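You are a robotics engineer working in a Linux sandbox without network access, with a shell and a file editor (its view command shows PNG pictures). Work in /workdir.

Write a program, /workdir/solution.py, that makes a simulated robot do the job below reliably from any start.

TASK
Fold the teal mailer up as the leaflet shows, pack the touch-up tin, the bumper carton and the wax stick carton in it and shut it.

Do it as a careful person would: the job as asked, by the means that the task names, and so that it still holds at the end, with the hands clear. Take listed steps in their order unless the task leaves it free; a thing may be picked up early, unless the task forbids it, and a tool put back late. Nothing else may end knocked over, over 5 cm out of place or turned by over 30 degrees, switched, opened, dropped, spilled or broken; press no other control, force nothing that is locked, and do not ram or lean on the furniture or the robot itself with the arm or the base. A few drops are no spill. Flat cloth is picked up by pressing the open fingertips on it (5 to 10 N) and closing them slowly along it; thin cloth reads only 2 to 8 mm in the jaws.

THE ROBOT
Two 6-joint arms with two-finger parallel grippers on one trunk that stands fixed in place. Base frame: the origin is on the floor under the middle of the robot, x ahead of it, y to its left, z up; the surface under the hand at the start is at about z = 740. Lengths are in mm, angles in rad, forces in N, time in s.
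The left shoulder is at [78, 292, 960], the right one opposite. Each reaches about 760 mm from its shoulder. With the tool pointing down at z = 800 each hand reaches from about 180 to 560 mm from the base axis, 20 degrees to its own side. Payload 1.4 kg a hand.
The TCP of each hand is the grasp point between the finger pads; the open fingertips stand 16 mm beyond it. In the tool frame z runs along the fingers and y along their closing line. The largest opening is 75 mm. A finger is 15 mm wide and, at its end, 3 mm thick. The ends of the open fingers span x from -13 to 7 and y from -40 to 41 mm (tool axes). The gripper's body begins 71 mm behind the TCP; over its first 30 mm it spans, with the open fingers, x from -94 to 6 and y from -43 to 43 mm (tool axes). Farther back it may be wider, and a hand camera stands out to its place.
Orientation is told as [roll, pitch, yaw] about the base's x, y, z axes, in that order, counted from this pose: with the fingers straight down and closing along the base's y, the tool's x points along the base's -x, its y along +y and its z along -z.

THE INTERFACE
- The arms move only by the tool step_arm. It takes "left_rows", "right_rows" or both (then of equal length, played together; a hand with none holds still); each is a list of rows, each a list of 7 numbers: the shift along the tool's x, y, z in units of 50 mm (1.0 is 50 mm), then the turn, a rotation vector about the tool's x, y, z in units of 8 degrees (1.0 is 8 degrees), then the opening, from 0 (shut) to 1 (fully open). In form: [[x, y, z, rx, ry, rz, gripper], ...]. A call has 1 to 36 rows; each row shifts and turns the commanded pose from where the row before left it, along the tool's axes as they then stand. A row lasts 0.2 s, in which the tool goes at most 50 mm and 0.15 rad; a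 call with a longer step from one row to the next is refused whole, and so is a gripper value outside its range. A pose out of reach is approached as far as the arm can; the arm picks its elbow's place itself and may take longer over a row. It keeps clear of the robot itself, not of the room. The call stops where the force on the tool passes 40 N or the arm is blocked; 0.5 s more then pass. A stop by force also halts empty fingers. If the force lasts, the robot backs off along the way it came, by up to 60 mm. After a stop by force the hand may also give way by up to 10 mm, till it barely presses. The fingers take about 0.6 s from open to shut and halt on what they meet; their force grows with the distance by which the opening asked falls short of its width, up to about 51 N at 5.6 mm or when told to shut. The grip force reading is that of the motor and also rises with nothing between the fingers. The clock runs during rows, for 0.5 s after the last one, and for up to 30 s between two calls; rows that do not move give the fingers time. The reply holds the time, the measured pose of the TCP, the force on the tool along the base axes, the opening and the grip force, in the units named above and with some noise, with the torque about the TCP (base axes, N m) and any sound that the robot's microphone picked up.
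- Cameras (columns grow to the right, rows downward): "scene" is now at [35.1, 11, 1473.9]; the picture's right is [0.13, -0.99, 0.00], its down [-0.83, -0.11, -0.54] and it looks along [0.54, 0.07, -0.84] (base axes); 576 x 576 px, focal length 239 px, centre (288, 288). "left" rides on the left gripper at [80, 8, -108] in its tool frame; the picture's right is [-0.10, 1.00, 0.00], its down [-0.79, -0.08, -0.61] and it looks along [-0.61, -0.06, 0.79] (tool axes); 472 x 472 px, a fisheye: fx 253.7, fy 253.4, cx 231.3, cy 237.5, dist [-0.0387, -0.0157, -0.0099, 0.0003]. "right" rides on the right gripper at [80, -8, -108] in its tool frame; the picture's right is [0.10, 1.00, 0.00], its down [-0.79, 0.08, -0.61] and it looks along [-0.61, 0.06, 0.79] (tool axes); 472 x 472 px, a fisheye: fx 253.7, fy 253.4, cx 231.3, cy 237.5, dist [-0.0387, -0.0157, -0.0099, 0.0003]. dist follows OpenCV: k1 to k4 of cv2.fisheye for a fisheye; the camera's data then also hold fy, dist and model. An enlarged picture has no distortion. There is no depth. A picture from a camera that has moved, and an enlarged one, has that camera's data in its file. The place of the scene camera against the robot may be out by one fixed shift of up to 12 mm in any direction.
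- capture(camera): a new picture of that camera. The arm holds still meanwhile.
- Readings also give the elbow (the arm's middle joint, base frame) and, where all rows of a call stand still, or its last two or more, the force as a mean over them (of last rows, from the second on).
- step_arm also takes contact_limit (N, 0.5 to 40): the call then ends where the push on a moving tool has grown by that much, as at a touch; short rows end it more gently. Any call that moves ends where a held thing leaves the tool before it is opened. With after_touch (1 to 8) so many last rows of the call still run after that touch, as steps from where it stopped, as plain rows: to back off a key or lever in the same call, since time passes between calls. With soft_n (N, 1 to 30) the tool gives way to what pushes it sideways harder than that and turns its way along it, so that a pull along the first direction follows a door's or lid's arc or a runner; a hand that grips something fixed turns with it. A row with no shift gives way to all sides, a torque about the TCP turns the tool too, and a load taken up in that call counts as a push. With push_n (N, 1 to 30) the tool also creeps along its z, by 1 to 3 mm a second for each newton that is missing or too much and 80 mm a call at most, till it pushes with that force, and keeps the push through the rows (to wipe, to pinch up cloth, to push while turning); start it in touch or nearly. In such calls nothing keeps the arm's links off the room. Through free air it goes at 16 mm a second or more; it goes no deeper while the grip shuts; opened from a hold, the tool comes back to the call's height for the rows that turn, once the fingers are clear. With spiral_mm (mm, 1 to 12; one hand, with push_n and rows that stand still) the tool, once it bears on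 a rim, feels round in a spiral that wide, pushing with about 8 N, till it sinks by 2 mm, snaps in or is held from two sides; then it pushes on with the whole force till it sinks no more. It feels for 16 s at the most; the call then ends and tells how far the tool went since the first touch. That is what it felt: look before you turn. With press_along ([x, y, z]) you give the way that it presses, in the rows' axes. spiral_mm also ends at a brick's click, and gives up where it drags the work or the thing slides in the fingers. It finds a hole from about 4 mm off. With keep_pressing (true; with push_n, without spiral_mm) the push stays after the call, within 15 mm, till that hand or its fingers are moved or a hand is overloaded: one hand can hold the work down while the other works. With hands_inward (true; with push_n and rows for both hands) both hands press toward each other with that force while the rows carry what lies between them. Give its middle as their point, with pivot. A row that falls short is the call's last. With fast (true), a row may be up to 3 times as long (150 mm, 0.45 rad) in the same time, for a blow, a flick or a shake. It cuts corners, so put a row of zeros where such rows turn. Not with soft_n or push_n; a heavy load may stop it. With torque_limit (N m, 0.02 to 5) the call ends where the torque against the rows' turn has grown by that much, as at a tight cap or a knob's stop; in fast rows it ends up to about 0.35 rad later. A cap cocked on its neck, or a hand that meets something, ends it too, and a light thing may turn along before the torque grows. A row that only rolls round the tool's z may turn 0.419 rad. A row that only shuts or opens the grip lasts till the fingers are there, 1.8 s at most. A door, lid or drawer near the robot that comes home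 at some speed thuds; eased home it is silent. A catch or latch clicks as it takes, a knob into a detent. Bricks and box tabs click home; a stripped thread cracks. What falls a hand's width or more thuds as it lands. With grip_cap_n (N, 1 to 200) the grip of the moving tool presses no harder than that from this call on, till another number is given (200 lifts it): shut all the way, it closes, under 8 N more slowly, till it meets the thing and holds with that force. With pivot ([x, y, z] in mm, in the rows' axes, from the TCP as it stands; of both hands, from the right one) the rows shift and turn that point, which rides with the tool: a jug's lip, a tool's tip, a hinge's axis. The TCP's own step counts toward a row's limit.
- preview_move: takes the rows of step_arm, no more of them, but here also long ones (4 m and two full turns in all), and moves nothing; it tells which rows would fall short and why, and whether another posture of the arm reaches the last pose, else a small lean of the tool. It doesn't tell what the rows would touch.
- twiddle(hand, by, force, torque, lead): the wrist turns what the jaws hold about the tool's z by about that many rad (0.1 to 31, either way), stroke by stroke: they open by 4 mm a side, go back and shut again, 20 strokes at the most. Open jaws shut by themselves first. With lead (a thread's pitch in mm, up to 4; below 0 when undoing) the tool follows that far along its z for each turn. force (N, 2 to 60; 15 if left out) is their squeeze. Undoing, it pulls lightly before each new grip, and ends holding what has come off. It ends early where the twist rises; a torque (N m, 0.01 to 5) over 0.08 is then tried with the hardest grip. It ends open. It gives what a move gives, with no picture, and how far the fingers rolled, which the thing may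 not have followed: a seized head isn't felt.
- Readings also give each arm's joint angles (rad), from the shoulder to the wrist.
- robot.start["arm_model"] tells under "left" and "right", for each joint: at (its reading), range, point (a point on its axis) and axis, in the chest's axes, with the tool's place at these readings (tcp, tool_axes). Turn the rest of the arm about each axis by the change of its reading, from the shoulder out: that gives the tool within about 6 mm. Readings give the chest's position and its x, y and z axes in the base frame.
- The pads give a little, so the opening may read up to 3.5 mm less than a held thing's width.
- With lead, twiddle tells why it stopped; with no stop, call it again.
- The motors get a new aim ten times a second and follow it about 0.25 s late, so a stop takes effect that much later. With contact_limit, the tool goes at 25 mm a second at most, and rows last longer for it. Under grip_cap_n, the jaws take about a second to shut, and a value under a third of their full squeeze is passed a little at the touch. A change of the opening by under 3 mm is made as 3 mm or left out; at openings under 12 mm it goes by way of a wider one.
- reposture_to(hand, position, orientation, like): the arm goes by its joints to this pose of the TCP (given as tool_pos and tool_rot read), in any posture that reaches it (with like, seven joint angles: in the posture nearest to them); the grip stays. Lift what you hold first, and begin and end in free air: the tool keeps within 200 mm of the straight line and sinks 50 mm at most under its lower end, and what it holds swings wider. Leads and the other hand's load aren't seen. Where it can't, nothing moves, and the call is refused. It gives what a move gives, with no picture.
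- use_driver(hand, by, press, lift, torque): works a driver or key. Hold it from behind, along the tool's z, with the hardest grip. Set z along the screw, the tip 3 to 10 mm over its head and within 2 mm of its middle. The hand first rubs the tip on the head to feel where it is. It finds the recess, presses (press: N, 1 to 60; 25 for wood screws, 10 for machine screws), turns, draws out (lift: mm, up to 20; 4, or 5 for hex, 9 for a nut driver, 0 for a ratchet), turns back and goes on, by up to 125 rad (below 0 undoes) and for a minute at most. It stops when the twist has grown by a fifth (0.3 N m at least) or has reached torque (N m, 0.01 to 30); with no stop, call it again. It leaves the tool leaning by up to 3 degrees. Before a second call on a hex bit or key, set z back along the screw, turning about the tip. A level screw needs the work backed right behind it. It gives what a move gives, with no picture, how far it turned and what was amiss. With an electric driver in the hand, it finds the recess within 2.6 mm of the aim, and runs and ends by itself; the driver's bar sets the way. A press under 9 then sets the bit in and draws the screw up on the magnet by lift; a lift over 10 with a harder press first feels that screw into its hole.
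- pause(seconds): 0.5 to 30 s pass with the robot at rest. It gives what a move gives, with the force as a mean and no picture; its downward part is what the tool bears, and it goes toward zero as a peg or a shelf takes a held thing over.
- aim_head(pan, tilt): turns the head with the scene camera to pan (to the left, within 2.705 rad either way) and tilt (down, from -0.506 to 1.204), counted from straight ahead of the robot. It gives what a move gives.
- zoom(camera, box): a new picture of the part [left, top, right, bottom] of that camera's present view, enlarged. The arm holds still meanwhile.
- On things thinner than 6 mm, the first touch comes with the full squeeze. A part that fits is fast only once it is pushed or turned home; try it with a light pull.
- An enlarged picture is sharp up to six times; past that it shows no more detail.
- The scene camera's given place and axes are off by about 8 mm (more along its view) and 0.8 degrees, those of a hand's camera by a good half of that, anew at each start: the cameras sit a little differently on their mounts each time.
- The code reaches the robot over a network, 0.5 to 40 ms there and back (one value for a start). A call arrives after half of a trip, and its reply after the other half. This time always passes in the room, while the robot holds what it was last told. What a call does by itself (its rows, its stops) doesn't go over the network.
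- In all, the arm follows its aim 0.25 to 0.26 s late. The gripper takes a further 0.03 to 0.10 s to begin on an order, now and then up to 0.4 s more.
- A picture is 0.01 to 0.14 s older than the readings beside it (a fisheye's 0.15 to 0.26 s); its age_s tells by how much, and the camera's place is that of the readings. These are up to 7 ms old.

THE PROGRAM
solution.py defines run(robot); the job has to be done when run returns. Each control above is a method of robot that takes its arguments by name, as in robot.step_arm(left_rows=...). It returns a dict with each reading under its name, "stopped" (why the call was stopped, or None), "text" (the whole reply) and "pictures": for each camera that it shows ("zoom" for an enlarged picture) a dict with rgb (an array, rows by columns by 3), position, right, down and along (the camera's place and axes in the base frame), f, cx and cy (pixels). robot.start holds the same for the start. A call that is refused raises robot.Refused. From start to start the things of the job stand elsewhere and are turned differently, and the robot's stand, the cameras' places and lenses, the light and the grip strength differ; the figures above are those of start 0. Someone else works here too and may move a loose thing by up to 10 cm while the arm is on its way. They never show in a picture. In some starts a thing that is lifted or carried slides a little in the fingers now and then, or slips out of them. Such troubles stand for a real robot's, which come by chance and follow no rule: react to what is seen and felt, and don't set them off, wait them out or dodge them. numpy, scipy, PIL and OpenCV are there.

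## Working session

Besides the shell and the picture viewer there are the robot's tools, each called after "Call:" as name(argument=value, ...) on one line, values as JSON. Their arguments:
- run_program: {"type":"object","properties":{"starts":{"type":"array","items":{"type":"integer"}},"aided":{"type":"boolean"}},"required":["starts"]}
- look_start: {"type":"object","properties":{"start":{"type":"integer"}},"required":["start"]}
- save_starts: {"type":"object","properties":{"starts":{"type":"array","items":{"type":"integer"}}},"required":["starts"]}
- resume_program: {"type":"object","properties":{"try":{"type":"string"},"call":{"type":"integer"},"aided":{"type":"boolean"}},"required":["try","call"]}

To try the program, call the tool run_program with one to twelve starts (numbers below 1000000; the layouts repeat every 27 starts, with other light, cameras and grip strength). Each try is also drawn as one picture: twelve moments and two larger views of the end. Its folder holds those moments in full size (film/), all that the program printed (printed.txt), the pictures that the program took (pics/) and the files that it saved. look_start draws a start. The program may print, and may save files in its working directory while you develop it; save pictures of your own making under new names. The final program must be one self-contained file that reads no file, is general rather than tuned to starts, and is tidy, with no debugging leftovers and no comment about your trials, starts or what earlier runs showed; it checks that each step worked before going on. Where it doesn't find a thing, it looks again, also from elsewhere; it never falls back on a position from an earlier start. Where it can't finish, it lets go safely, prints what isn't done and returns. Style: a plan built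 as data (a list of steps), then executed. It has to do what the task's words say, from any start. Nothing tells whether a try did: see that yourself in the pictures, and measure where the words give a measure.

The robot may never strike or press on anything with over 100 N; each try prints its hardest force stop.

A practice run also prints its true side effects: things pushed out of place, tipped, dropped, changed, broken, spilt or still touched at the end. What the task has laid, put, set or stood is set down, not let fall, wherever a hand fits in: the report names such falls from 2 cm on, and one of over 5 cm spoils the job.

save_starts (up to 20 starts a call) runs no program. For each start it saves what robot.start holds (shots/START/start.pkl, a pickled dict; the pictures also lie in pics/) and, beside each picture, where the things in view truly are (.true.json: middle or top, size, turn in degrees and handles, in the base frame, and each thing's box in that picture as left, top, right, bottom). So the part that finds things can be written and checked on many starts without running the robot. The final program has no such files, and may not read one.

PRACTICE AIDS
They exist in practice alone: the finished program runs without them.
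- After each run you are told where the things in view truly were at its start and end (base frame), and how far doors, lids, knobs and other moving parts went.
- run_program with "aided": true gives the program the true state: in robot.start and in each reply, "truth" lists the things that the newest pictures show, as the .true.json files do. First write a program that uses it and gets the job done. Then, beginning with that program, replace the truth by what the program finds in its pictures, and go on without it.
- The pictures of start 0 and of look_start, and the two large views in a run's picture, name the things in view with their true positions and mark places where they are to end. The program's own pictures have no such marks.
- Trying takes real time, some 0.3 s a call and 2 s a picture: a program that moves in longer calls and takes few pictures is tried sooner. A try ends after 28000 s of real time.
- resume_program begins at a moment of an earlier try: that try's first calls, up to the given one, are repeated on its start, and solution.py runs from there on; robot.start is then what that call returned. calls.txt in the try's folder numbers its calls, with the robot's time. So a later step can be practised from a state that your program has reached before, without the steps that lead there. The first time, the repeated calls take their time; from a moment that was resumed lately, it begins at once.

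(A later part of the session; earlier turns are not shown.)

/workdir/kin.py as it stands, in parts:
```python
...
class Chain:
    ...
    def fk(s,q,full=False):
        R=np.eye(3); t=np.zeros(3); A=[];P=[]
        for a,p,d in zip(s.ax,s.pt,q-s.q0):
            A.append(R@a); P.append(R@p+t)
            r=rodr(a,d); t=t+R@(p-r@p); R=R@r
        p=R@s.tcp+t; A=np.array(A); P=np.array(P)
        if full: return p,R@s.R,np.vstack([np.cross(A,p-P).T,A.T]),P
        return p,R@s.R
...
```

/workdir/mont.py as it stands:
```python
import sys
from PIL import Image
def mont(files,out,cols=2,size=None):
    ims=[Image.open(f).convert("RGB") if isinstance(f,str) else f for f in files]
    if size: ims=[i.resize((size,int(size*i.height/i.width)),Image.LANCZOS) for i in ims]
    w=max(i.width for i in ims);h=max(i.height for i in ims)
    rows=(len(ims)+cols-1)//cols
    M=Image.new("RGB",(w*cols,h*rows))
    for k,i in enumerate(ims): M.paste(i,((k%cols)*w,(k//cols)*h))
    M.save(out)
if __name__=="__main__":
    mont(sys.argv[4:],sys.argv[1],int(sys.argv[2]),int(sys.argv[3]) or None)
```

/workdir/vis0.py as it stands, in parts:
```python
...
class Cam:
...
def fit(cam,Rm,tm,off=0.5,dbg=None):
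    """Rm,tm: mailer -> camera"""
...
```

```bash
cd /workdir; cat > lib1.py <<'E'
import numpy as np, time, pickle, math, cv2
from scipy.spatial.transform import Rotation as Rot
from PIL import Image
np.set_printoptions(precision=1,suppress=True,linewidth=170)
R0=np.diag([-1.,1.,-1.]); D=np.pi/180; HANDS=('left','right')
def rpy(r): return Rot.from_euler('xyz',r).as_matrix()@R0
def rz(a): return Rot.from_euler('z',a*D).as_matrix()
def ry(a): return Rot.from_euler('y',a*D).as_matrix()
def rx(a): return Rot.from_euler('x',a*D).as_matrix()
def rv(R): return Rot.from_matrix(R).as_rotvec()
def vr(v): return Rot.from_rotvec(v).as_matrix()
def A(*x): return np.array(x,float)
def T(R=np.eye(3),p=(0,0,0)):
    M=np.eye(4); M[:3,:3]=R; M[:3,3]=p; return M
inv=np.linalg.inv
def ap(M,P): return np.asarray(P,float)@M[:3,:3].T+M[:3,3]
def ori(cam,lean=0,to=0):
    """camera side towards azimuth cam; fingers lean by `lean` so that they point towards azimuth `to`"""
    return vr(A(np.sin(to*D),-np.cos(to*D),0)*lean*D)@rz(cam-180)@R0
def at(p,R,tip=(0,0,16)): return T(R,A(*p)-R@A(*tip))
def mix(M,N,t): return T(M[:3,:3]@vr(t*rv(M[:3,:3].T@N[:3,:3])),M[:3,3]+t*(N[:3,3]-M[:3,3]))
class Arm:
    def __init__(s,h,r):
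        s.h=h; s.c=Chain(r['arm_model'][h]); s.read(r)
        s.cmd=s.now.copy(); s.want=s.now.copy(); s.qd=s.q.copy(); s.off=np.zeros(6); s.g=r[h+'_finger_gap']/75
        s.dp=A(8,22,13,13,15,14)*1e-3; s.dm=-A(8,27,18,16,18,14)*1e-3; s.corr=np.eye(4); s.dirn=np.zeros(6)
    def read(s,r):
        h=s.h; s.now=T(rpy(r[h+'_tool_rot']),r[h+'_tool_pos']); s.F=A(*r[h+'_wrist_force']); s.gap=r[h+'_finger_gap']
        s.q=s.c.ik(s.now[:3,3],s.now[:3,:3],np.array(r[h+'_joint angles'])[s.c.keep],clip=False)[0]
    def ik(s,M,q):
        q,e=s.c.ik(M[:3,3],M[:3,:3],q,n=60)
        if e>1: print('UNREACH',s.h,M[:3,3],round(e,1),q*57.3)
        return q
    def row(s,qc,g):
        qc=np.clip(qc,s.c.lim[:,0]+.01,s.c.lim[:,1]-.01)
        p,R=s.c.fk(qc); N=T(R,p); d=inv(s.cmd)@N
        k=min(1,49/(np.linalg.norm(d[:3,3])+1e-9),0.148/(np.linalg.norm(rv(d[:3,:3]))+1e-9))
        t=d[:3,3]*k; w=rv(d[:3,:3])*k; s.cmd=s.cmd@T(vr(w),t); s.g=g
        return [*map(float,t/50),*map(float,w/(8*D)),float(np.clip(g,0,1))]
    def follow(s,M,g,comp=True):
        q=s.ik(M,s.qd); d=q-s.qd; s.qd=q; s.want=M
        if comp:
            s.off=np.where(d>0,np.minimum(s.off+d*8,np.maximum(s.dp,s.off)),np.maximum(s.off+d*8,np.minimum(s.dm,s.off)))
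        return s.row(q+s.off,g)
    def trim(s):
        e=s.qd-s.q; lag=s.off+e
        s.off=np.where(e>.0012,np.maximum(lag,s.dp),np.where(e<-.0012,np.minimum(lag,s.dm),s.off))
        s.off=np.clip(s.off,s.dm*2,s.dp*2)
        return s.row(s.qd+s.off,s.g)
    def err(s):
        tip=A(0,0,16); return ap(s.now,tip)-ap(s.want,tip),rv(s.now[:3,:3]@s.want[:3,:3].T)/D
    def true(s): return s.corr@s.now
class Bot:
    def __init__(s,robot):
        s.robot=robot; s.r=robot.start; s.truth=s.r.get('truth',[])
        s.a={h:Arm(h,s.r) for h in HANDS}; s.L=s.a['left']; s.R=s.a['right']; s.n=0; s.k=0; s.seen={}
    def play(s,rows,**kw):
        N=len(next(iter(rows.values())))
        for i in range(0,N,36):
            s.r=r=s.robot.step_arm(**{h+'_rows':rows[h][i:i+36] for h in rows},**kw); s.n+=1
            for a in s.a.values(): a.read(r)
            s.truth=r.get('truth',s.truth)
            odd=[k+':'+str(v) for k,v in r.items() if not(k.startswith(('left_','right_','chest','head','left joints','right joints')) or k in('text','stopped','clock','pictures','truth'))]
            if r['stopped'] or odd: print('!!',s.n,r['stopped'],odd)
    def go(s,left=None,right=None,step=25,turn=6,hold=1,trim=0,tol=0.8,comp=True,**kw):
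        """each of left/right: pose, (pose,g) or list of them, in the true frame"""
        ways={}
        for h,w in(('left',left),('right',right)):
            if w is None: continue
            a=s.a[h]; M=a.want; g=a.g; o=[]
            for x in (w if isinstance(w,list) else [w]):
                x=x if isinstance(x,tuple) else (x,None)
                if x[0] is not None: M=inv(a.corr)@x[0]
                if x[1] is not None: g=x[1]
                o.append((M,g))
            ways[h]=o
        n=None
        for h,w in ways.items():
            M=s.a[h].want; m=[]
            for N,g in w:
                d=inv(M)@N; m.append(max(1,math.ceil(np.linalg.norm(d[:3,3])/step),math.ceil(np.linalg.norm(rv(d[:3,:3]))/D/turn))); M=N
            n=m if n is None else [max(a,b) for a,b in zip(n,m)]
        rows={}
        for h,w in ways.items():
            a=s.a[h]; rows[h]=[]; M=a.want; g0=a.g
            for (N,g),k in zip(w,n):
                rows[h]+=[a.follow(mix(M,N,(i+1)/k),g0+(g-g0)*(i+1)/k,comp) for i in range(k)]; M=N; g0=g
            rows[h]+=[a.row(a.qd+a.off,a.g) for i in range(hold)]
        s.play(rows,**kw)
        for i in range(trim):
            bad=[h for h in ways if np.linalg.norm(s.a[h].err()[0])>tol]
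            if not bad: break
            s.play({h:[s.a[h].trim(),[0]*6+[s.a[h].g]] for h in bad})
    def show(s,h,tag='',M=np.eye(4),tip=(0,0,16)):
        a=s.a[h]; e,w=a.err()
        print(f'[{s.n}]',tag,h[0],'tip',ap(inv(M)@a.true(),tip),'e',M[:3,:3].T@e,'w',w,'F',M[:3,:3].T@a.F,'gap',a.gap)
    def parts(s): return {t['name'].replace('teal mailer','m').strip():t for t in s.truth}
    def ang(s,tag='',only=None):
        P=s.parts(); o=''
        if 'm' in P: o=f"m{[int(v) for v in P['m']['centre']]} {P['m']['yaw']:.0f} t{P['m']['tilt']} "
        Z={''.join(w[0] for w in k.split()[1:]):t['now'] for k,t in sorted(P.items()) if 'now' in t}
        print(f'[{s.n}]',tag,o+' '.join(f"{k}={v:.0f}" for k,v in Z.items() if abs(v)>=1)); return Z
    def snap(s,name=None,cam='scene',box=None):
        if box is None: r=s.robot.capture(camera=cam); pic=r['pictures'][cam]
        else: r=s.robot.zoom(camera=cam,box=[float(b) for b in box]); pic=r['pictures']['zoom']
        s.n+=1; s.truth=r.get('truth',s.truth)
        if name:
            Image.fromarray(pic['rgb']).save(name+'.png')
            pickle.dump(dict(pic=pic,r={k:v for k,v in s.r.items() if k!='pictures'},truth=s.truth),open(name+'.pkl','wb'))
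        return pic
    def look(s,P,half=150,name=None):
        if not hasattr(s,'sc'): s.sc=s.snap()
        c=s.sc; d=np.array(P)-c['position']; z=d@c['along']; s.k+=1
        u=c['cx']+c['f']*(d@c['right'])/z; v=c['cy']+c['f']*(d@c['down'])/z; w=c['f']*half/z
        return s.snap(name or f'v{s.k:02d}','scene',[u-w,v-w,u+w,v+w])
    def mailer(s):
        m=s.parts()['m']; return T(rz(m['yaw']),[*m['centre'][:2],740])
    def sight(s,h,M):
        a=s.a[h]; s.play({h:[[0]*6+[a.g]]}); cam=Cam(s.snap(None,h)); C=T(cam.R,cam.p); G=inv(a.corr@C)@M@T(p=(0,0,2.7))
        Rm,tm,ok,r,_,_=fit(cam,G[:3,:3],G[:3,3])
        a.corr=M@T(p=(0,0,2.7))@inv(T(Rm,tm))@inv(C)
        print('sight',h,ok.sum(),np.median(np.abs(r[ok])).round(2),ap(a.true(),(0,0,16))-ap(a.now,(0,0,16)),rv(a.corr[:3,:3])/D)
E
cat > e3.py <<'E'
def run(robot):
    b=Bot(robot); M=b.mailer(); print(M[:3,3])
    RL=ori(200); RR=ori(0,30,90); tip=(0,37.5,16)
    b.go(left=(M@at((-70,0,40),RL),0),right=(M@at((70,-140,25),RR,tip),1),trim=3)
    for h in HANDS: b.show(h,'hover',M); b.sight(h,M)
    b.go(left=M@at((-70,0,-8),RL),step=10); b.show('left','press',M)
    b.go(right=M@at((70,-135,10),RR,tip),trim=3); b.show('right','hov',M,tip); b.sight('right',M)
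    for z in (4,1,-1,-3): b.go(right=M@at((70,-135,z),RR,tip),step=3); b.show('right',z,M,tip)
    b.look(ap(M,(40,-100,20)),110)
    for v in (-130,-126,-122,-118): b.go(right=M@at((70,v,0),RR,tip),step=3); b.show('right',v,M,tip); b.ang()
    b.look(ap(M,(40,-100,20)),110)
    for a in (5,10,15,20,30,40):
        b.go(right=M@at((70,-56.4-62*np.cos(a*D),62*np.sin(a*D)),RR,tip),step=3); b.show('right',a,M,tip); b.ang()
    b.look(ap(M,(40,-100,20)),110)
    b.go(right=M@at((70,-140,42),RR,tip),step=5); b.ang('released')
    b.look(ap(M,(40,-100,20)),110)
E
cat > mk.sh <<'E'
#!/bin/bash
cd /workdir; cat kin.py vis0.py lib1.py "$@" > solution.py
E
chmod +x mk.sh; ./mk.sh e3.py
```

```text
(no output)
```

Call:
run_program(starts=[0], aided=true)

```text
start 0: the program ran to its end; ended at 34 s after 35 calls; force stops 0; side effects: kit box is still touched; picture: runs/006_start0/film.png
truly, at the start (base frame, mm): teal mailer middle [440.0, 57.0, 741.0], turned -71.0 degrees; touch-up tin middle [645.0, 437.0, 751.0], turned 155.0 degrees; teal mailer inside top [444.0, 58.0, 743.0], turned -71.0 degrees; bumper carton middle [640.0, -152.0, 750.0], turned 142.0 degrees; wax stick carton middle [466.0, -243.0, 749.0], turned 179.0 degrees; teal mailer right front ear middle [397.0, -91.0, 741.0], turned to -0.0 degrees (shut 90.0, open 0.0); teal mailer front wall middle [355.0, 26.0, 741.0], turned to 0.0 degrees (shut 90.0, open 0.0); teal mailer left front ear middle [314.0, 145.0, 741.0], turned to -0.0 degrees (shut 90.0, open 0.0); teal mailer right outer wall middle [486.0, -74.0, 741.0], turned to -0.0 degrees (shut 90.0, open 0.0); teal mailer right wall top middle [498.0, -109.0, 741.0], turned to 0.0 degrees (shut 90.0, open 0.0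); teal mailer left wall top middle [382.0, 222.0, 741.0], turned to 0.0 degrees (shut 90.0, open 0.0); teal mailer left outer wall middle [394.0, 187.0, 741.0], turned to -0.0 degrees (shut 90.0, open 0.0); teal mailer left inner wall middle [369.0, 258.0, 741.0], turned to 0.0 degrees (shut 90.0, open 0.0); teal mailer right inner wall middle [511.0, -144.0, 741.0], turned to 0.0 degrees (shut 90.0, open 0.0); teal mailer left back ear middle [483.0, 204.0, 741.0], turned to 0.0 degrees (shut 90.0, open 0.0); teal mailer right back ear middle [566.0, -32.0, 741.0], turned to 0.0 degrees (shut 90.0, open 0.0)
truly, at the end (base frame, mm): teal mailer middle [440.0, 57.0, 741.0], turned -71.0 degrees; teal mailer inside top [444.0, 58.0, 743.0], turned -71.0 degrees; bumper carton middle [640.0, -152.0, 750.0], turned 142.0 degrees; wax stick carton middle [466.0, -243.0, 749.0], turned 179.0 degrees; teal mailer left outer wall middle [394.0, 187.0, 741.0], turned to 0.0 degrees (shut 90.0, open 0.0); teal mailer right front ear middle [397.0, -91.0, 742.0], turned to -0.0 degrees (shut 90.0, open 0.0); teal mailer left front ear middle [314.0, 145.0, 742.0], turned to 0.0 degrees (shut 90.0, open 0.0); teal mailer front wall middle [355.0, 26.0, 741.0], turned to 0.0 degrees (shut 90.0, open 0.0); teal mailer left wall top middle [382.0, 222.0, 742.0], turned to -0.0 degrees (shut 90.0, open 0.0); teal mailer left back ear middle [483.0, 204.0, 741.0], turned to 0.0 degrees (shut 90.0, open 0.0); teal mailer back wall middle [526.0, 87.0, 741.0], turned to 0.0 degrees (shut 90.0, open 0.0); teal mailer left inner wall middle [369.0, 258.0, 742.0], turned to -0.0 degrees (shut 90.0, open 0.0); teal mailer right outer wall middle [486.0, -74.0, 741.0], turned to -0.0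 degrees (shut 90.0, open 0.0); teal mailer right wall top middle [499.0, -109.0, 741.0], turned to -0.0 degrees (shut 90.0, open 0.0); teal mailer left lid wing middle [571.0, 227.0, 741.0], turned to 0.0 degrees (shut 90.0, open 0.0); teal mailer lid middle [610.0, 116.0, 742.0], turned to -0.0 degrees (shut 90.0, open 0.0)
truly, parts that move: teal mailer right front ear turns from 90 (shut) to 0 (open) degrees: -0 at the start, -0 to -0 on the way, -0 at the end; teal mailer front wall turns from 90 (shut) to 0 (open) degrees: 0 at the start, 0 to 0 on the way, 0 at the end; teal mailer left front ear turns from 90 (shut) to 0 (open) degrees: -0 at the start, -0 to -0 on the way, 0 at the end; teal mailer right outer wall turns from 90 (shut) to 0 (open) degrees: -0 at the start, -0 to -0 on the way, -0 at the end; teal mailer right wall top turns from 90 (shut) to 0 (open) degrees: 0 at the start, 0 to 0 on the way, -0 at the end; teal mailer left wall top turns from 90 (shut) to 0 (open) degrees: 0 at the start, 0 to 0 on the way, -0 at the end; teal mailer left outer wall turns from 90 (shut) to 0 (open) degrees: -0 at the start, -0 to -0 on the way, 0 at the end; teal mailer left inner wall turns from 90 (shut) to 0 (open) degrees: 0 at the start, 0 to 0 on the way, -0 at the end
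[440.  57. 740.]
[4] hover l tip [-68.6  -1.1  39.8] e [ 1.4 -1.1 -0.2] w [-0.4  0.1  0.1] F [-0.1  1.5  2.7] gap 0.0
sight left 166 0.16 [4.2 4.9 0.5] [ 1.9 -0.  -2.6]
[6] hover r tip [  73.4 -108.9   44.1] e [ 3.4 -1.4  0.4] w [-0.2  0.2 -0.2] F [-3.   3.3 -3.1] gap 75.0
sight right 192 0.16 [ 2.  -0.  -1.5] [-2.7 -1.5  1.1]
[9] press l tip [-70.6  -2.1   1.4] e [-0.8 -2.   9.4] w [ 0.2  0.4 -0.3] F [-0.4  2.7  8.2] gap 0.0
[13] hov r tip [  68.9 -133.7   12.1] e [-1.1  1.2  2.3] w [ 0.1 -0.3  0.3] F [ 0.6 -0.5 -4.2] gap 75.0
sight right 167 0.13 [ 3.1 -2.  -2.1] [-2.7 -1.5  0.8]
[16] 4 r tip [  70.6 -134.5    4.5] e [0.4 0.5 0.4] w [-0.4  0.1  0.2] F [1.  0.6 2.7] gap 75.0
[17] 1 r tip [  71.  -135.5    0.8] e [ 0.8 -0.4 -0.3] w [-0.3  0.   0.2] F [0.7 0.4 2.9] gap 75.0
[18] -1 r tip [  71.2 -135.9   -2.1] e [ 0.9 -0.9 -1.1] w [-0.2 -0.1  0.2] F [0.  1.4 3.1] gap 75.0
[19] -3 r tip [  71.  -135.5   -2.4] e [ 0.8 -0.5  0.6] w [-0.1 -0.2  0.2] F [0.  0.7 4.9] gap 75.0
[22] -130 r tip [  68.8 -129.    -0.8] e [-1.4  1.  -0.6] w [ 0.2 -0.1  0.4] F [ 2.1 -4.1  1.8] gap 75.0
[22]  m[440, 57, 741] -71 t0 
[23] -126 r tip [  68.7 -124.8   -1.1] e [-1.4  1.2 -1. ] w [0.1 0.1 0.2] F [ 1.6 -4.8  1.6] gap 75.0
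[23]  m[440, 57, 741] -71 t0 
[24] -122 r tip [  68.8 -124.    -2.1] e [-1.5 -1.8 -2.3] w [-0.2  0.4  0.2] F [ 2.3 -5.7  2.3] gap 75.0
[24]  m[440, 57, 741] -71 t0 
[25] -118 r tip [  69.3 -123.5   -2.1] e [-1.2 -5.2 -2.7] w [-0.5  1.1  0.4] F [ 1.6 -6.1  3.3] gap 75.0
[25]  m[440, 57, 741] -71 t0 
[27] 5 r tip [  69.6 -119.9    5.4] e [-0.6 -1.5 -0.3] w [0.  0.6 0.3] F [-0.5 -1.2 -3.6] gap 75.0
[27]  m[440, 57, 741] -71 t0 
[28] 10 r tip [  67.8 -117.1   10.9] e [-2.2  0.4  0.2] w [0.5 0.3 0.4] F [-1.  -0.7 -3. ] gap 75.0
[28]  m[440, 57, 741] -71 t0 
[29] 15 r tip [  67.1 -115.9   15.6] e [-3.   0.5 -0.4] w [0.5 0.3 0.4] F [ 0.1 -0.4 -4.5] gap 75.0
[29]  m[440, 57, 741] -71 t0 
[30] 20 r tip [  67.5 -114.5   19.8] e [-2.7  0.2 -1.3] w [0.4 0.2 0.4] F [-1.  -1.4 -3.9] gap 75.0
[30]  m[440, 57, 741] -71 t0 
[31] 30 r tip [  67.7 -109.9   29.4] e [-2.5  0.3 -1.6] w [0.3 0.2 0.4] F [-0.4 -0.3 -4.3] gap 75.0
[31]  m[440, 57, 741] -71 t0 
[32] 40 r tip [  68.2 -104.8   38.7] e [-1.9 -0.9 -1.1] w [0.3 0.2 0.3] F [-1.  -1.1 -4.3] gap 75.0
[32]  m[440, 57, 741] -71 t0 
[34] released m[440, 57, 741] -71 t0
```

```bash
cd /workdir; cat > last.sh <<'E'
#!/bin/bash
# usage: last.sh [cols size glob]
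d=$(ls -d /workdir/runs/* | tail -1); cd $d; echo $d
[ -z "$NOP" ] && cat printed.txt
f=$(ls ${3:-v*.png} 2>/dev/null); [ -n "$f" ] && python3 /workdir/mont.py /tmp/a.png ${1:-4} ${2:-400} $f
E
chmod +x last.sh; ./last.sh 4 400
```

```text
/workdir/runs/006_start0
[440.  57. 740.]
[4] hover l tip [-68.6  -1.1  39.8] e [ 1.4 -1.1 -0.2] w [-0.4  0.1  0.1] F [-0.1  1.5  2.7] gap 0.0
sight left 166 0.16 [4.2 4.9 0.5] [ 1.9 -0.  -2.6]
[6] hover r tip [  73.4 -108.9   44.1] e [ 3.4 -1.4  0.4] w [-0.2  0.2 -0.2] F [-3.   3.3 -3.1] gap 75.0
sight right 192 0.16 [ 2.  -0.  -1.5] [-2.7 -1.5  1.1]
[9] press l tip [-70.6  -2.1   1.4] e [-0.8 -2.   9.4] w [ 0.2  0.4 -0.3] F [-0.4  2.7  8.2] gap 0.0
[13] hov r tip [  68.9 -133.7   12.1] e [-1.1  1.2  2.3] w [ 0.1 -0.3  0.3] F [ 0.6 -0.5 -4.2] gap 75.0
sight right 167 0.13 [ 3.1 -2.  -2.1] [-2.7 -1.5  0.8]
[16] 4 r tip [  70.6 -134.5    4.5] e [0.4 0.5 0.4] w [-0.4  0.1  0.2] F [1.  0.6 2.7] gap 75.0
[17] 1 r tip [  71.  -135.5    0.8] e [ 0.8 -0.4 -0.3] w [-0.3  0.   0.2] F [0.7 0.4 2.9] gap 75.0
[18] -1 r tip [  71.2 -135.9   -2.1] e [ 0.9 -0.9 -1.1] w [-0.2 -0.1  0.2] F [0.  1.4 3.1] gap 75.0
[19] -3 r tip [  71.  -135.5   -2.4] e [ 0.8 -0.5  0.6] w [-0.1 -0.2  0.2] F [0.  0.7 4.9] gap 75.0
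[22] -130 r tip [  68.8 -129.    -0.8] e [-1.4  1.  -0.6] w [ 0.2 -0.1  0.4] F [ 2.1 -4.1  1.8] gap 75.0
[22]  m[440, 57, 741] -71 t0 
[23] -126 r tip [  68.7 -124.8   -1.1] e [-1.4  1.2 -1. ] w [0.1 0.1 0.2] F [ 1.6 -4.8  1.6] gap 75.0
[23]  m[440, 57, 741] -71 t0 
[24] -122 r tip [  68.8 -124.    -2.1] e [-1.5 -1.8 -2.3] w [-0.2  0.4  0.2] F [ 2.3 -5.7  2.3] gap 75.0
[24]  m[440, 57, 741] -71 t0 
[25] -118 r tip [  69.3 -123.5   -2.1] e [-1.2 -5.2 -2.7] w [-0.5  1.1  0.4] F [ 1.6 -6.1  3.3] gap 75.0
[25]  m[440, 57, 741] -71 t0 
[27] 5 r tip [  69.6 -119.9    5.4] e [-0.6 -1.5 -0.3] w [0.  0.6 0.3] F [-0.5 -1.2 -3.6] gap 75.0
[27]  m[440, 57, 741] -71 t0 
[28] 10 r tip [  67.8 -117.1   10.9] e [-2.2  0.4  0.2] w [0.5 0.3 0.4] F [-1.  -0.7 -3. ] gap 75.0
[28]  m[440, 57, 741] -71 t0 
[29] 15 r tip [  67.1 -115.9   15.6] e [-3.   0.5 -0.4] w [0.5 0.3 0.4] F [ 0.1 -0.4 -4.5] gap 75.0
[29]  m[440, 57, 741] -71 t0 
[30] 20 r tip [  67.5 -114.5   19.8] e [-2.7  0.2 -1.3] w [0.4 0.2 0.4] F [-1.  -1.4 -3.9] gap 75.0
[30]  m[440, 57, 741] -71 t0 
[31] 30 r tip [  67.7 -109.9   29.4] e [-2.5  0.3 -1.6] w [0.3 0.2 0.4] F [-0.4 -0.3 -4.3] gap 75.0
[31]  m[440, 57, 741] -71 t0 
[32] 40 r tip [  68.2 -104.8   38.7] e [-1.9 -0.9 -1.1] w [0.3 0.2 0.3] F [-1.  -1.1 -4.3] gap 75.0
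[32]  m[440, 57, 741] -71 t0 
[34] released m[440, 57, 741] -71 t0 
```

View /tmp/a.png

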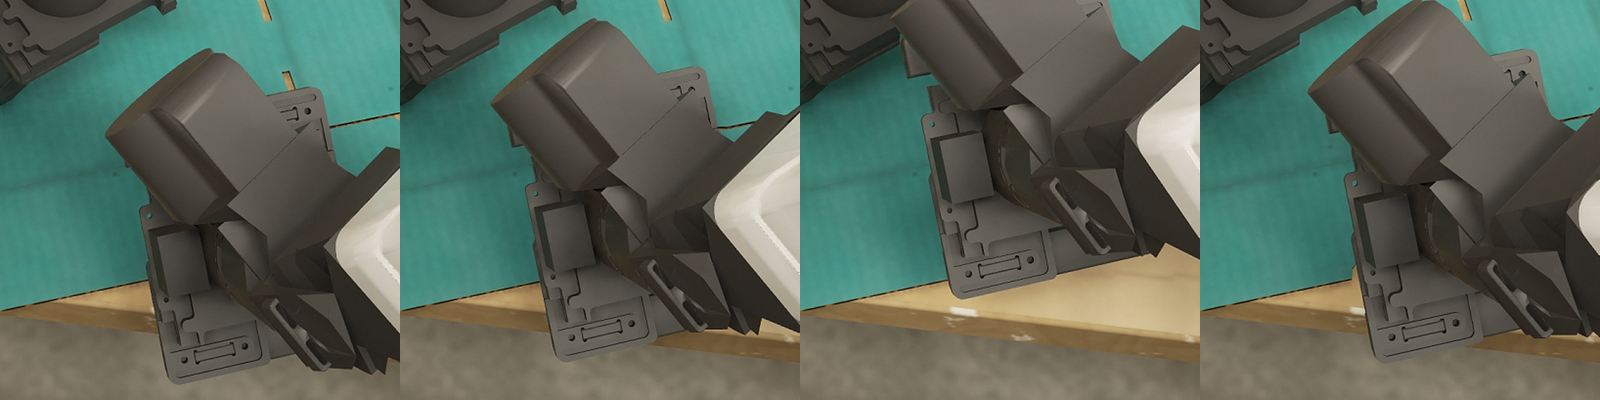

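```bash
cd /workdir; cat >> lib1.py <<'E'
    def tipview(s,h,tip=(0,0,16),half=40):
        c=s.robot.start['pictures'].get(h) if not hasattr(s,'hc') else None
        sg=1 if h=='left' else -1
        Rc=np.array([[-.1*sg,1,0],[-.79,-.08*sg,-.61],[-.61,-.06*sg,.79]]); X=Rc@(A(*tip)-A(80,8*sg,-108))
        r=np.hypot(X[0],X[1]); t=np.arctan2(r,X[2]); u=231+253*t*X[0]/r; v=237+253*t*X[1]/r; s.k+=1
        return s.snap(f'v{s.k:02d}',h,[u-half,v-half,u+half,v+half])
    def view(s,h):
        s.k+=1; return s.snap(f'v{s.k:02d}',h)
_log=open('log.txt','w')
def print(*a,**k):
    _log.write(' '.join(str(x) for x in a)+'\n'); _log.flush()
E
sed -i 's/cat printed.txt/cat log.txt/' last.sh
cat > e3.py <<'E'
def run(robot):
    b=Bot(robot); M=b.mailer()
    RL=ori(200); RR=ori(0,30,90); tip=(0,37.5,16)
    b.go(left=(M@at((-70,0,40),RL),0),right=(M@at((70,-140,25),RR,tip),1),trim=3)
    for h in HANDS: b.sight(h,M)
    b.go(left=M@at((-70,0,-20),RL),step=10); b.show('left','press',M)
    for lean in (0,15,30,45,60):
        RR=ori(0,lean,90)
        if lean==0: RR=ori(0,8,90)
        b.go(right=M@at((70,-135,10),RR,tip),trim=2); b.sight('right',M)
        b.go(right=M@at((70,-133,-3),RR,tip),step=4); b.show('right',lean,M,tip)
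        b.go(right=M@at((70,-112,-2),RR,tip),step=4); b.show('right','push',M,tip); b.ang()
        b.tipview('right',tip,30)
        for z in (2,5,10):
            b.go(right=M@at((70,-112,z),RR,tip),step=1.5); b.show('right',z,M,tip); z=b.ang()
        b.tipview('right',tip,30)
        b.go(right=M@at((70,-140,12),RR,tip),step=5); b.ang('released')
E
./mk.sh e3.py
```

```text
(no output)
```

Call:
run_program(starts=[0], aided=true)

```text
start 0: the program ran to its end; ended at 75 s after 74 calls; force stops 1, the hardest at 44 N; side effects: kit box is still touched; picture: runs/007_start0/film.png
truly, at the start (base frame, mm): teal mailer middle [440.0, 57.0, 741.0], turned -71.0 degrees; touch-up tin middle [645.0, 437.0, 751.0], turned 155.0 degrees; teal mailer inside top [444.0, 58.0, 743.0], turned -71.0 degrees; bumper carton middle [640.0, -152.0, 750.0], turned 142.0 degrees; wax stick carton middle [466.0, -243.0, 749.0], turned 179.0 degrees; teal mailer right front ear middle [397.0, -91.0, 741.0], turned to -0.0 degrees (shut 90.0, open 0.0); teal mailer front wall middle [355.0, 26.0, 741.0], turned to 0.0 degrees (shut 90.0, open 0.0); teal mailer left front ear middle [314.0, 145.0, 741.0], turned to -0.0 degrees (shut 90.0, open 0.0); teal mailer right outer wall middle [486.0, -74.0, 741.0], turned to -0.0 degrees (shut 90.0, open 0.0); teal mailer right wall top middle [498.0, -109.0, 741.0], turned to 0.0 degrees (shut 90.0, open 0.0); teal mailer left wall top middle [382.0, 222.0, 741.0], turned to 0.0 degrees (shut 90.0, open 0.0); teal mailer left outer wall middle [394.0, 187.0, 741.0], turned to -0.0 degrees (shut 90.0, open 0.0); teal mailer left inner wall middle [369.0, 258.0, 741.0], turned to 0.0 degrees (shut 90.0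, open 0.0); teal mailer right inner wall middle [511.0, -144.0, 741.0], turned to 0.0 degrees (shut 90.0, open 0.0); teal mailer left back ear middle [483.0, 204.0, 741.0], turned to 0.0 degrees (shut 90.0, open 0.0); teal mailer right back ear middle [566.0, -32.0, 741.0], turned to 0.0 degrees (shut 90.0, open 0.0)
truly, at the end (base frame, mm): teal mailer middle [440.0, 56.0, 741.0], turned -71.0 degrees; teal mailer inside top [444.0, 58.0, 743.0], turned -71.0 degrees; bumper carton middle [640.0, -152.0, 750.0], turned 142.0 degrees; wax stick carton middle [466.0, -243.0, 749.0], turned 179.0 degrees; teal mailer left outer wall middle [394.0, 187.0, 742.0], turned to 0.0 degrees (shut 90.0, open 0.0); teal mailer left back ear middle [483.0, 204.0, 742.0], turned to 0.0 degrees (shut 90.0, open 0.0); teal mailer left wall top middle [382.0, 222.0, 742.0], turned to -0.0 degrees (shut 90.0, open 0.0); teal mailer left front ear middle [314.0, 145.0, 742.0], turned to 0.0 degrees (shut 90.0, open 0.0); teal mailer back wall middle [526.0, 87.0, 742.0], turned to 0.0 degrees (shut 90.0, open 0.0); teal mailer front wall middle [355.0, 26.0, 742.0], turned to 0.0 degrees (shut 90.0, open 0.0); teal mailer right front ear middle [397.0, -91.0, 742.0], turned to -0.0 degrees (shut 90.0, open 0.0); teal mailer left inner wall middle [369.0, 257.0, 742.0], turned to -0.0 degrees (shut 90.0, open 0.0); teal mailer left lid wing middle [571.0, 227.0, 742.0], turned to 0.0 degrees (shut 90.0, open 0.0); teal mailer lid middle [610.0, 116.0, 742.0], turned to -0.0 degrees (shut 90.0, open 0.0); teal mailer right outer wall middle [486.0, -74.0, 741.0], turned to -0.0 degrees (shut 90.0, open 0.0); teal mailer right back ear middle [566.0, -32.0, 742.0], turned to -0.0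 degrees (shut 90.0, open 0.0)
truly, parts that move: teal mailer right front ear turns from 90 (shut) to 0 (open) degrees: -0 at the start, -0 to -0 on the way, -0 at the end; teal mailer front wall turns from 90 (shut) to 0 (open) degrees: 0 at the start, 0 to 0 on the way, 0 at the end; teal mailer left front ear turns from 90 (shut) to 0 (open) degrees: -0 at the start, -0 to -0 on the way, 0 at the end; teal mailer right outer wall turns from 90 (shut) to 0 (open) degrees: -0 at the start, -0 to -0 on the way, -0 at the end; teal mailer right wall top turns from 90 (shut) to 0 (open) degrees: 0 at the start, 0 to 0 on the way, -0 at the end; teal mailer left wall top turns from 90 (shut) to 0 (open) degrees: 0 at the start, 0 to 0 on the way, -0 at the end; teal mailer left outer wall turns from 90 (shut) to 0 (open) degrees: -0 at the start, -0 to -0 on the way, 0 at the end; teal mailer left inner wall turns from 90 (shut) to 0 (open) degrees: 0 at the start, 0 to 0 on the way, -0 at the end
```

```bash
cd /workdir; ./last.sh 5 300 | grep -v "t0 $"
```

```text
/workdir/runs/007_start0
sight left 167 0.14 [ 4.   3.6 -1.3] [ 1.7  0.1 -2.5]
sight right 194 0.12 [ 3.7 -1.6 -0.6] [-2.7 -1.5  0.8]
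[9] press l tip [-70.2   0.5  -1. ] e [-0.7  0.6 18.9] w [ 0.5  0.3 -0.3] F [-0.   0.9 12.2] gap 0.0
!! 11 None ['right hand out of reach, approached as far as the arm can:row 1 (row 1: the arm would meet the other arm; short by 8.0 mm and 0.017 rad)']
sight right 94 0.17 [ 1.8  0.6 -2.4] [-2.  -1.5  1.6]
!! 15 None ['right hand out of reach, approached as far as the arm can:row 1 (row 1: the arm would meet the other arm; short by 8.0 mm and 0.035 rad)']
[15] 0 r tip [  67.6 -135.4    7.6] e [-2.5 -2.2 10.9] w [ 0.7 -0.1  0.9] F [ 1.  -5.1  2.2] gap 75.0
!! 16 None ['right hand out of reach, approached as far as the arm can:row 4 (row 4: the arm would meet the other arm; short by 4.0 mm and 0.0 rad)']
[16] push r tip [  67.6 -135.2    7.5] e [ -3.1 -23.   10.1] w [ 0.7 -0.1  0.7] F [ 1.2 -4.4  1.8] gap 75.0
!! 18 None ['right hand out of reach, approached as far as the arm can:row 1 (row 1: the arm would meet the other arm; short by 12.0 mm and 0.017 rad)']
[18] 2 r tip [  67.3 -135.2    7.5] e [ -3.5 -23.1   6.1] w [ 0.7 -0.1  0.7] F [ 1.1 -4.7  2.7] gap 75.0
[19] 5 r tip [  67.3 -135.1    7.7] e [ -3.6 -23.    3.3] w [ 0.7 -0.1  0.7] F [ 0.9 -3.8  0.5] gap 75.0
[20] 10 r tip [  67.4 -135.     7.6] e [ -3.8 -23.   -1.7] w [ 0.8 -0.2  0.7] F [ 0.9 -4.7  1.3] gap 75.0
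sight right 93 0.14 [ 2.6 -0.2 -1.4] [-2.2 -1.7  1.5]
[28] 15 r tip [  74.5 -160.8   -3.3] e [  3.  -27.6  -1.1] w [-2.1  1.2  0.9] F [-0.8 -7.  19.2] gap 75.0
[29] push r tip [  75.6 -159.8   -3.1] e [  3.3 -47.1  -4.3] w [-3.8  4.8  1.2] F [-0.2 -9.2 18.8] gap 75.0
[31] 2 r tip [  75.8 -159.2   -1.2] e [  3.5 -46.6  -6.5] w [-3.4  5.1  1. ] F [-2.3 -4.4  6.3] gap 75.0
[32] 5 r tip [  75.7 -159.2   -1.1] e [  3.3 -46.6  -9.4] w [-3.3  5.1  1. ] F [-2.5 -4.1  5.1] gap 75.0
[33] 10 r tip [  75.8 -159.1   -0.8] e [  3.3 -46.6 -14.1] w [-3.1  5.3  0.9] F [-2.8 -1.1  1.1] gap 75.0
sight right 155 0.14 [ 2.4 -0.3  0.4] [-2.6 -1.8  1.1]
[41] 30 r tip [  75.1 -165.2   -2.1] e [  3.  -31.6  -0.1] w [-2.7  1.3  1.6] F [ -2.2 -11.7  30.8] gap 74.6
[42] push r tip [  76.1 -164.3   -2.1] e [  2.5 -50.7  -2.9] w [-5.6  4.1  2.4] F [ -1.8 -18.2  32.6] gap 75.0
[44] 2 r tip [  75.9 -163.3   -0.3] e [  2.7 -49.6  -5.5] w [-4.6  4.9  2.3] F [ -3.  -10.6  15.5] gap 75.0
[45] 5 r tip [  75.9 -163.3   -0.1] e [  2.6 -49.6  -8.3] w [-4.5  5.1  2.2] F [ -5.  -10.1  13.8] gap 75.0
[46] 10 r tip [  75.9 -163.3    0.2] e [  2.4 -49.7 -13.1] w [-4.3  5.3  2.2] F [-3.7 -8.2  9.5] gap 75.0
sight right 173 0.13 [ 1.7 -0.8  2. ] [-2.9 -1.8  0.7]
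!! 54 stopped in row 5 (right hand): the force on the tool passed its limit at 44 N (the readings are from after the stop); the commanded pose is now the measured one ['stops so far:1, the hardest at 44 N', 'stopped in row 5 (right hand):the force on the tool passed its limit at 44 N (the readings are from after the stop); the commanded pose is now the measured one']
[54] 45 r tip [  74.4 -164.9    1.3] e [  0.9 -31.8   4.4] w [-5.  -1.5  2. ] F [-1.  -3.6  5.4] gap 74.8
!! 55 None ['stops so far:1, the hardest at 44 N']
[55] push r tip [  75.4 -163.7    1. ] e [  0.4 -50.6   2.2] w [-7.2  0.2  3.3] F [ -2.3 -16.9  15.1] gap 74.8
!! 57 None ['stops so far:1, the hardest at 44 N']
[57] 2 r tip [  79.4 -148.4   10. ] e [  6.6 -35.8   7.3] w [-5.2 -0.4  1.1] F [-0.  -0.4 -3.4] gap 75.0
!! 58 None ['stops so far:1, the hardest at 44 N']
[58] 5 r tip [  78.4 -147.4   12.1] e [  5.6 -35.    6.7] w [-4.9 -0.6  1.2] F [-0.5  0.7 -3.3] gap 75.0
!! 59 None ['stops so far:1, the hardest at 44 N']
[59] 10 r tip [  75.3 -145.    17.4] e [  2.8 -32.9   7.4] w [-4.1 -1.2  1.3] F [-1.5  2.  -3.9] gap 75.0
!! 61 None ['stops so far:1, the hardest at 44 N']
!! 62 None ["right hand out of reach, approached as far as the arm can:row 2 (row 2: the arm would meet the robot's body; short by 2.0 mm and 0.087 rad)", 'stops so far:1, the hardest at 44 N']
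!! 63 None ['stops so far:1, the hardest at 44 N']
!! 64 None ['stops so far:1, the hardest at 44 N']
!! 65 None ['stops so far:1, the hardest at 44 N']
sight right 182 0.13 [ 2.1 -0.8  2.4] [-3.  -1.6  0.5]
!! 67 None ["right hand out of reach, approached as far as the arm can:row 4 (row 4: the arm would meet the robot's body; short by 3.0 mm and 0.0 rad)", 'stops so far:1, the hardest at 44 N']
[67] 60 r tip [  84.7 -175.3    2.5] e [ 11.4 -36.7   1. ] w [-9.5  8.1 -0.3] F [ 1.7 -1.3  4.6] gap 75.0
!! 68 None ["right hand out of reach, approached as far as the arm can:row 1 (row 1: the arm would meet the robot's body; short by 5.0 mm and 0.035 rad)", 'stops so far:1, the hardest at 44 N']
[68] push r tip [  85.5 -175.7    1.3] e [ 11.8 -58.   -1.1] w [-9.8  8.2 -0.3] F [ 0.8 -4.4  5. ] gap 75.0
!! 70 None ['stops so far:1, the hardest at 44 N']
[70] 2 r tip [  78.1 -167.5   17.7] e [  5.8 -50.7  12.5] w [-7.6  6.7 -0.1] F [-1.5  1.2 -4.3] gap 75.0
!! 71 None ['stops so far:1, the hardest at 44 N']
[71] 5 r tip [  80.2 -170.1   20.7] e [  7.7 -53.   12.1] w [-8.4  7.2  0. ] F [-3.   0.8 -4.4] gap 75.0
!! 72 None ['stops so far:1, the hardest at 44 N']
[72] 10 r tip [  81.3 -170.8   24.8] e [  8.5 -53.6  11. ] w [-8.6  7.3  0. ] F [-2.6  1.9 -4.7] gap 75.0
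!! 74 None ['stops so far:1, the hardest at 44 N']
```

View /tmp/a.png

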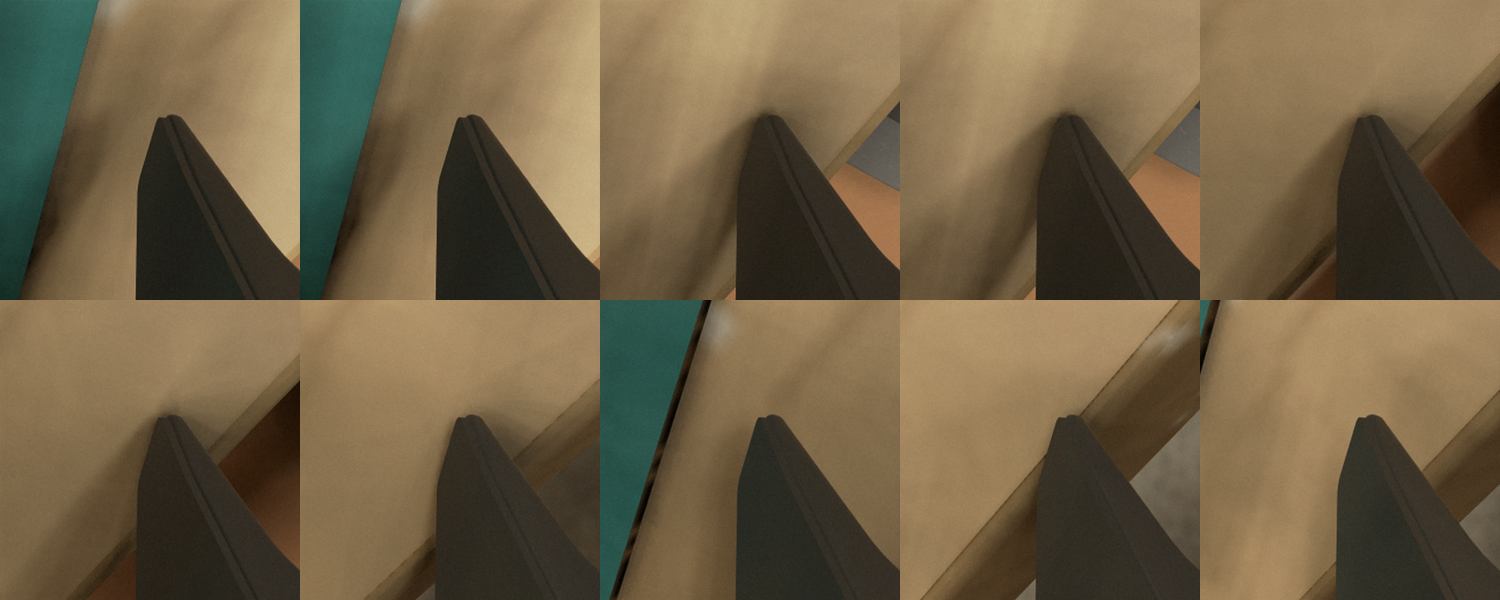

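```bash
cd /workdir; cat > e4.py <<'E'
def run(robot):
    b=Bot(robot); M=b.mailer()
    b.go(left=(at((350,120,860),R0),0),right=(at((350,-120,860),R0),0))
    t=time.time(); r=robot.preview_move(right_rows=[[0,0,0,0,0,0,0]]); print(r,time.time()-t); print(b.R.cmd[:3,3])
    t=time.time(); r=robot.preview_move(right_rows=[[0,.2,0,0,0,0,0]]*30); print(r,time.time()-t)
    t=time.time(); r=robot.preview_move(right_rows=[[0,6,0,0,0,0,0]]); print(r,time.time()-t)
    t=time.time(); r=robot.preview_move(right_rows=[[-8,0,0,0,0,0,0]]); print(r,time.time()-t)
    r=robot.step_arm(right_rows=[[0,.2,0,0,0,0,0]]*30); print(r['text'])
    r=robot.reposture_to(hand='right',position=[350,-120,876],orientation=[0,0,0]); print(r['text'][:600])
E
./mk.sh e4.py
```

```text
(no output)
```

Call:
run_program(starts=[0])

```text
start 0: the program crashed; ended at 0 s after 0 calls; force stops 0; side effects: none; picture: runs/008_start0/film.png
truly, at the start (base frame, mm): teal mailer middle [440.0, 57.0, 741.0], turned -71.0 degrees; touch-up tin middle [645.0, 437.0, 751.0], turned 155.0 degrees; teal mailer inside top [444.0, 58.0, 743.0], turned -71.0 degrees; bumper carton middle [640.0, -152.0, 750.0], turned 142.0 degrees; wax stick carton middle [466.0, -243.0, 749.0], turned 179.0 degrees; teal mailer right front ear middle [397.0, -91.0, 741.0], turned to -0.0 degrees (shut 90.0, open 0.0); teal mailer front wall middle [355.0, 26.0, 741.0], turned to 0.0 degrees (shut 90.0, open 0.0); teal mailer left front ear middle [314.0, 145.0, 741.0], turned to -0.0 degrees (shut 90.0, open 0.0); teal mailer right outer wall middle [486.0, -74.0, 741.0], turned to -0.0 degrees (shut 90.0, open 0.0); teal mailer right wall top middle [498.0, -109.0, 741.0], turned to 0.0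 degrees (shut 90.0, open 0.0); teal mailer left wall top middle [382.0, 222.0, 741.0], turned to 0.0 degrees (shut 90.0, open 0.0); teal mailer left outer wall middle [394.0, 187.0, 741.0], turned to -0.0 degrees (shut 90.0, open 0.0); teal mailer left inner wall middle [369.0, 258.0, 741.0], turned to 0.0 degrees (shut 90.0, open 0.0); teal mailer right inner wall middle [511.0, -144.0, 741.0], turned to 0.0 degrees (shut 90.0, open 0.0); teal mailer left back ear middle [483.0, 204.0, 741.0], turned to 0.0 degrees (shut 90.0, open 0.0); teal mailer right back ear middle [566.0, -32.0, 741.0], turned to 0.0 degrees (shut 90.0, open 0.0)
truly, at the end (base frame, mm): teal mailer middle [440.0, 57.0, 741.0], turned -71.0 degrees; touch-up tin middle [645.0, 437.0, 751.0], turned 155.0 degrees; teal mailer inside top [444.0, 58.0, 743.0], turned -71.0 degrees; bumper carton middle [640.0, -152.0, 750.0], turned 142.0 degrees; wax stick carton middle [466.0, -243.0, 749.0], turned 179.0 degrees; teal mailer right front ear middle [397.0, -91.0, 741.0], turned to -0.0 degrees (shut 90.0, open 0.0); teal mailer front wall middle [355.0, 26.0, 741.0], turned to 0.0 degrees (shut 90.0, open 0.0); teal mailer left front ear middle [314.0, 145.0, 741.0], turned to -0.0 degrees (shut 90.0, open 0.0); teal mailer right outer wall middle [486.0, -74.0, 741.0], turned to -0.0 degrees (shut 90.0, open 0.0); teal mailer right wall top middle [498.0, -109.0, 741.0], turned to 0.0 degrees (shut 90.0, open 0.0); teal mailer left wall top middle [382.0, 222.0, 741.0], turned to 0.0 degrees (shut 90.0, open 0.0); teal mailer left outer wall middle [394.0, 187.0, 741.0], turned to -0.0 degrees (shut 90.0, open 0.0); teal mailer left inner wall middle [369.0, 258.0, 741.0], turned to 0.0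 degrees (shut 90.0, open 0.0); teal mailer right inner wall middle [511.0, -144.0, 741.0], turned to 0.0 degrees (shut 90.0, open 0.0); teal mailer left back ear middle [483.0, 204.0, 741.0], turned to 0.0 degrees (shut 90.0, open 0.0); teal mailer right back ear middle [566.0, -32.0, 741.0], turned to 0.0 degrees (shut 90.0, open 0.0)
truly, parts that move: teal mailer right front ear turns from 90 (shut) to 0 (open) degrees: -0 at the start, -0 to -0 on the way, -0 at the end; teal mailer front wall turns from 90 (shut) to 0 (open) degrees: 0 at the start, 0 to 0 on the way, 0 at the end; teal mailer left front ear turns from 90 (shut) to 0 (open) degrees: -0 at the start, -0 to -0 on the way, -0 at the end; teal mailer right outer wall turns from 90 (shut) to 0 (open) degrees: -0 at the start, -0 to -0 on the way, -0 at the end; teal mailer right wall top turns from 90 (shut) to 0 (open) degrees: 0 at the start, 0 to 0 on the way, 0 at the end; teal mailer left wall top turns from 90 (shut) to 0 (open) degrees: 0 at the start, 0 to 0 on the way, 0 at the end; teal mailer left outer wall turns from 90 (shut) to 0 (open) degrees: -0 at the start, -0 to -0 on the way, -0 at the end; teal mailer left inner wall turns from 90 (shut) to 0 (open) degrees: 0 at the start, 0 to 0 on the way, 0 at the end
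Traceback (most recent call last):
  File "solution.py", line 225, in run
    b=Bot(robot); M=b.mailer()
                    ~~~~~~~~^^
  File "solution.py", line 207, in mailer
    m=s.parts()['m']; return T(rz(m['yaw']),[*m['centre'][:2],740])
      ~~~~~~~~~^^^^^
KeyError: 'm'
```

```bash
cd /workdir; ./last.sh 5 300 | grep -v "^left_\|^chest\|^head" | cut -c1-1200
```

```text
/workdir/runs/008_start0
```

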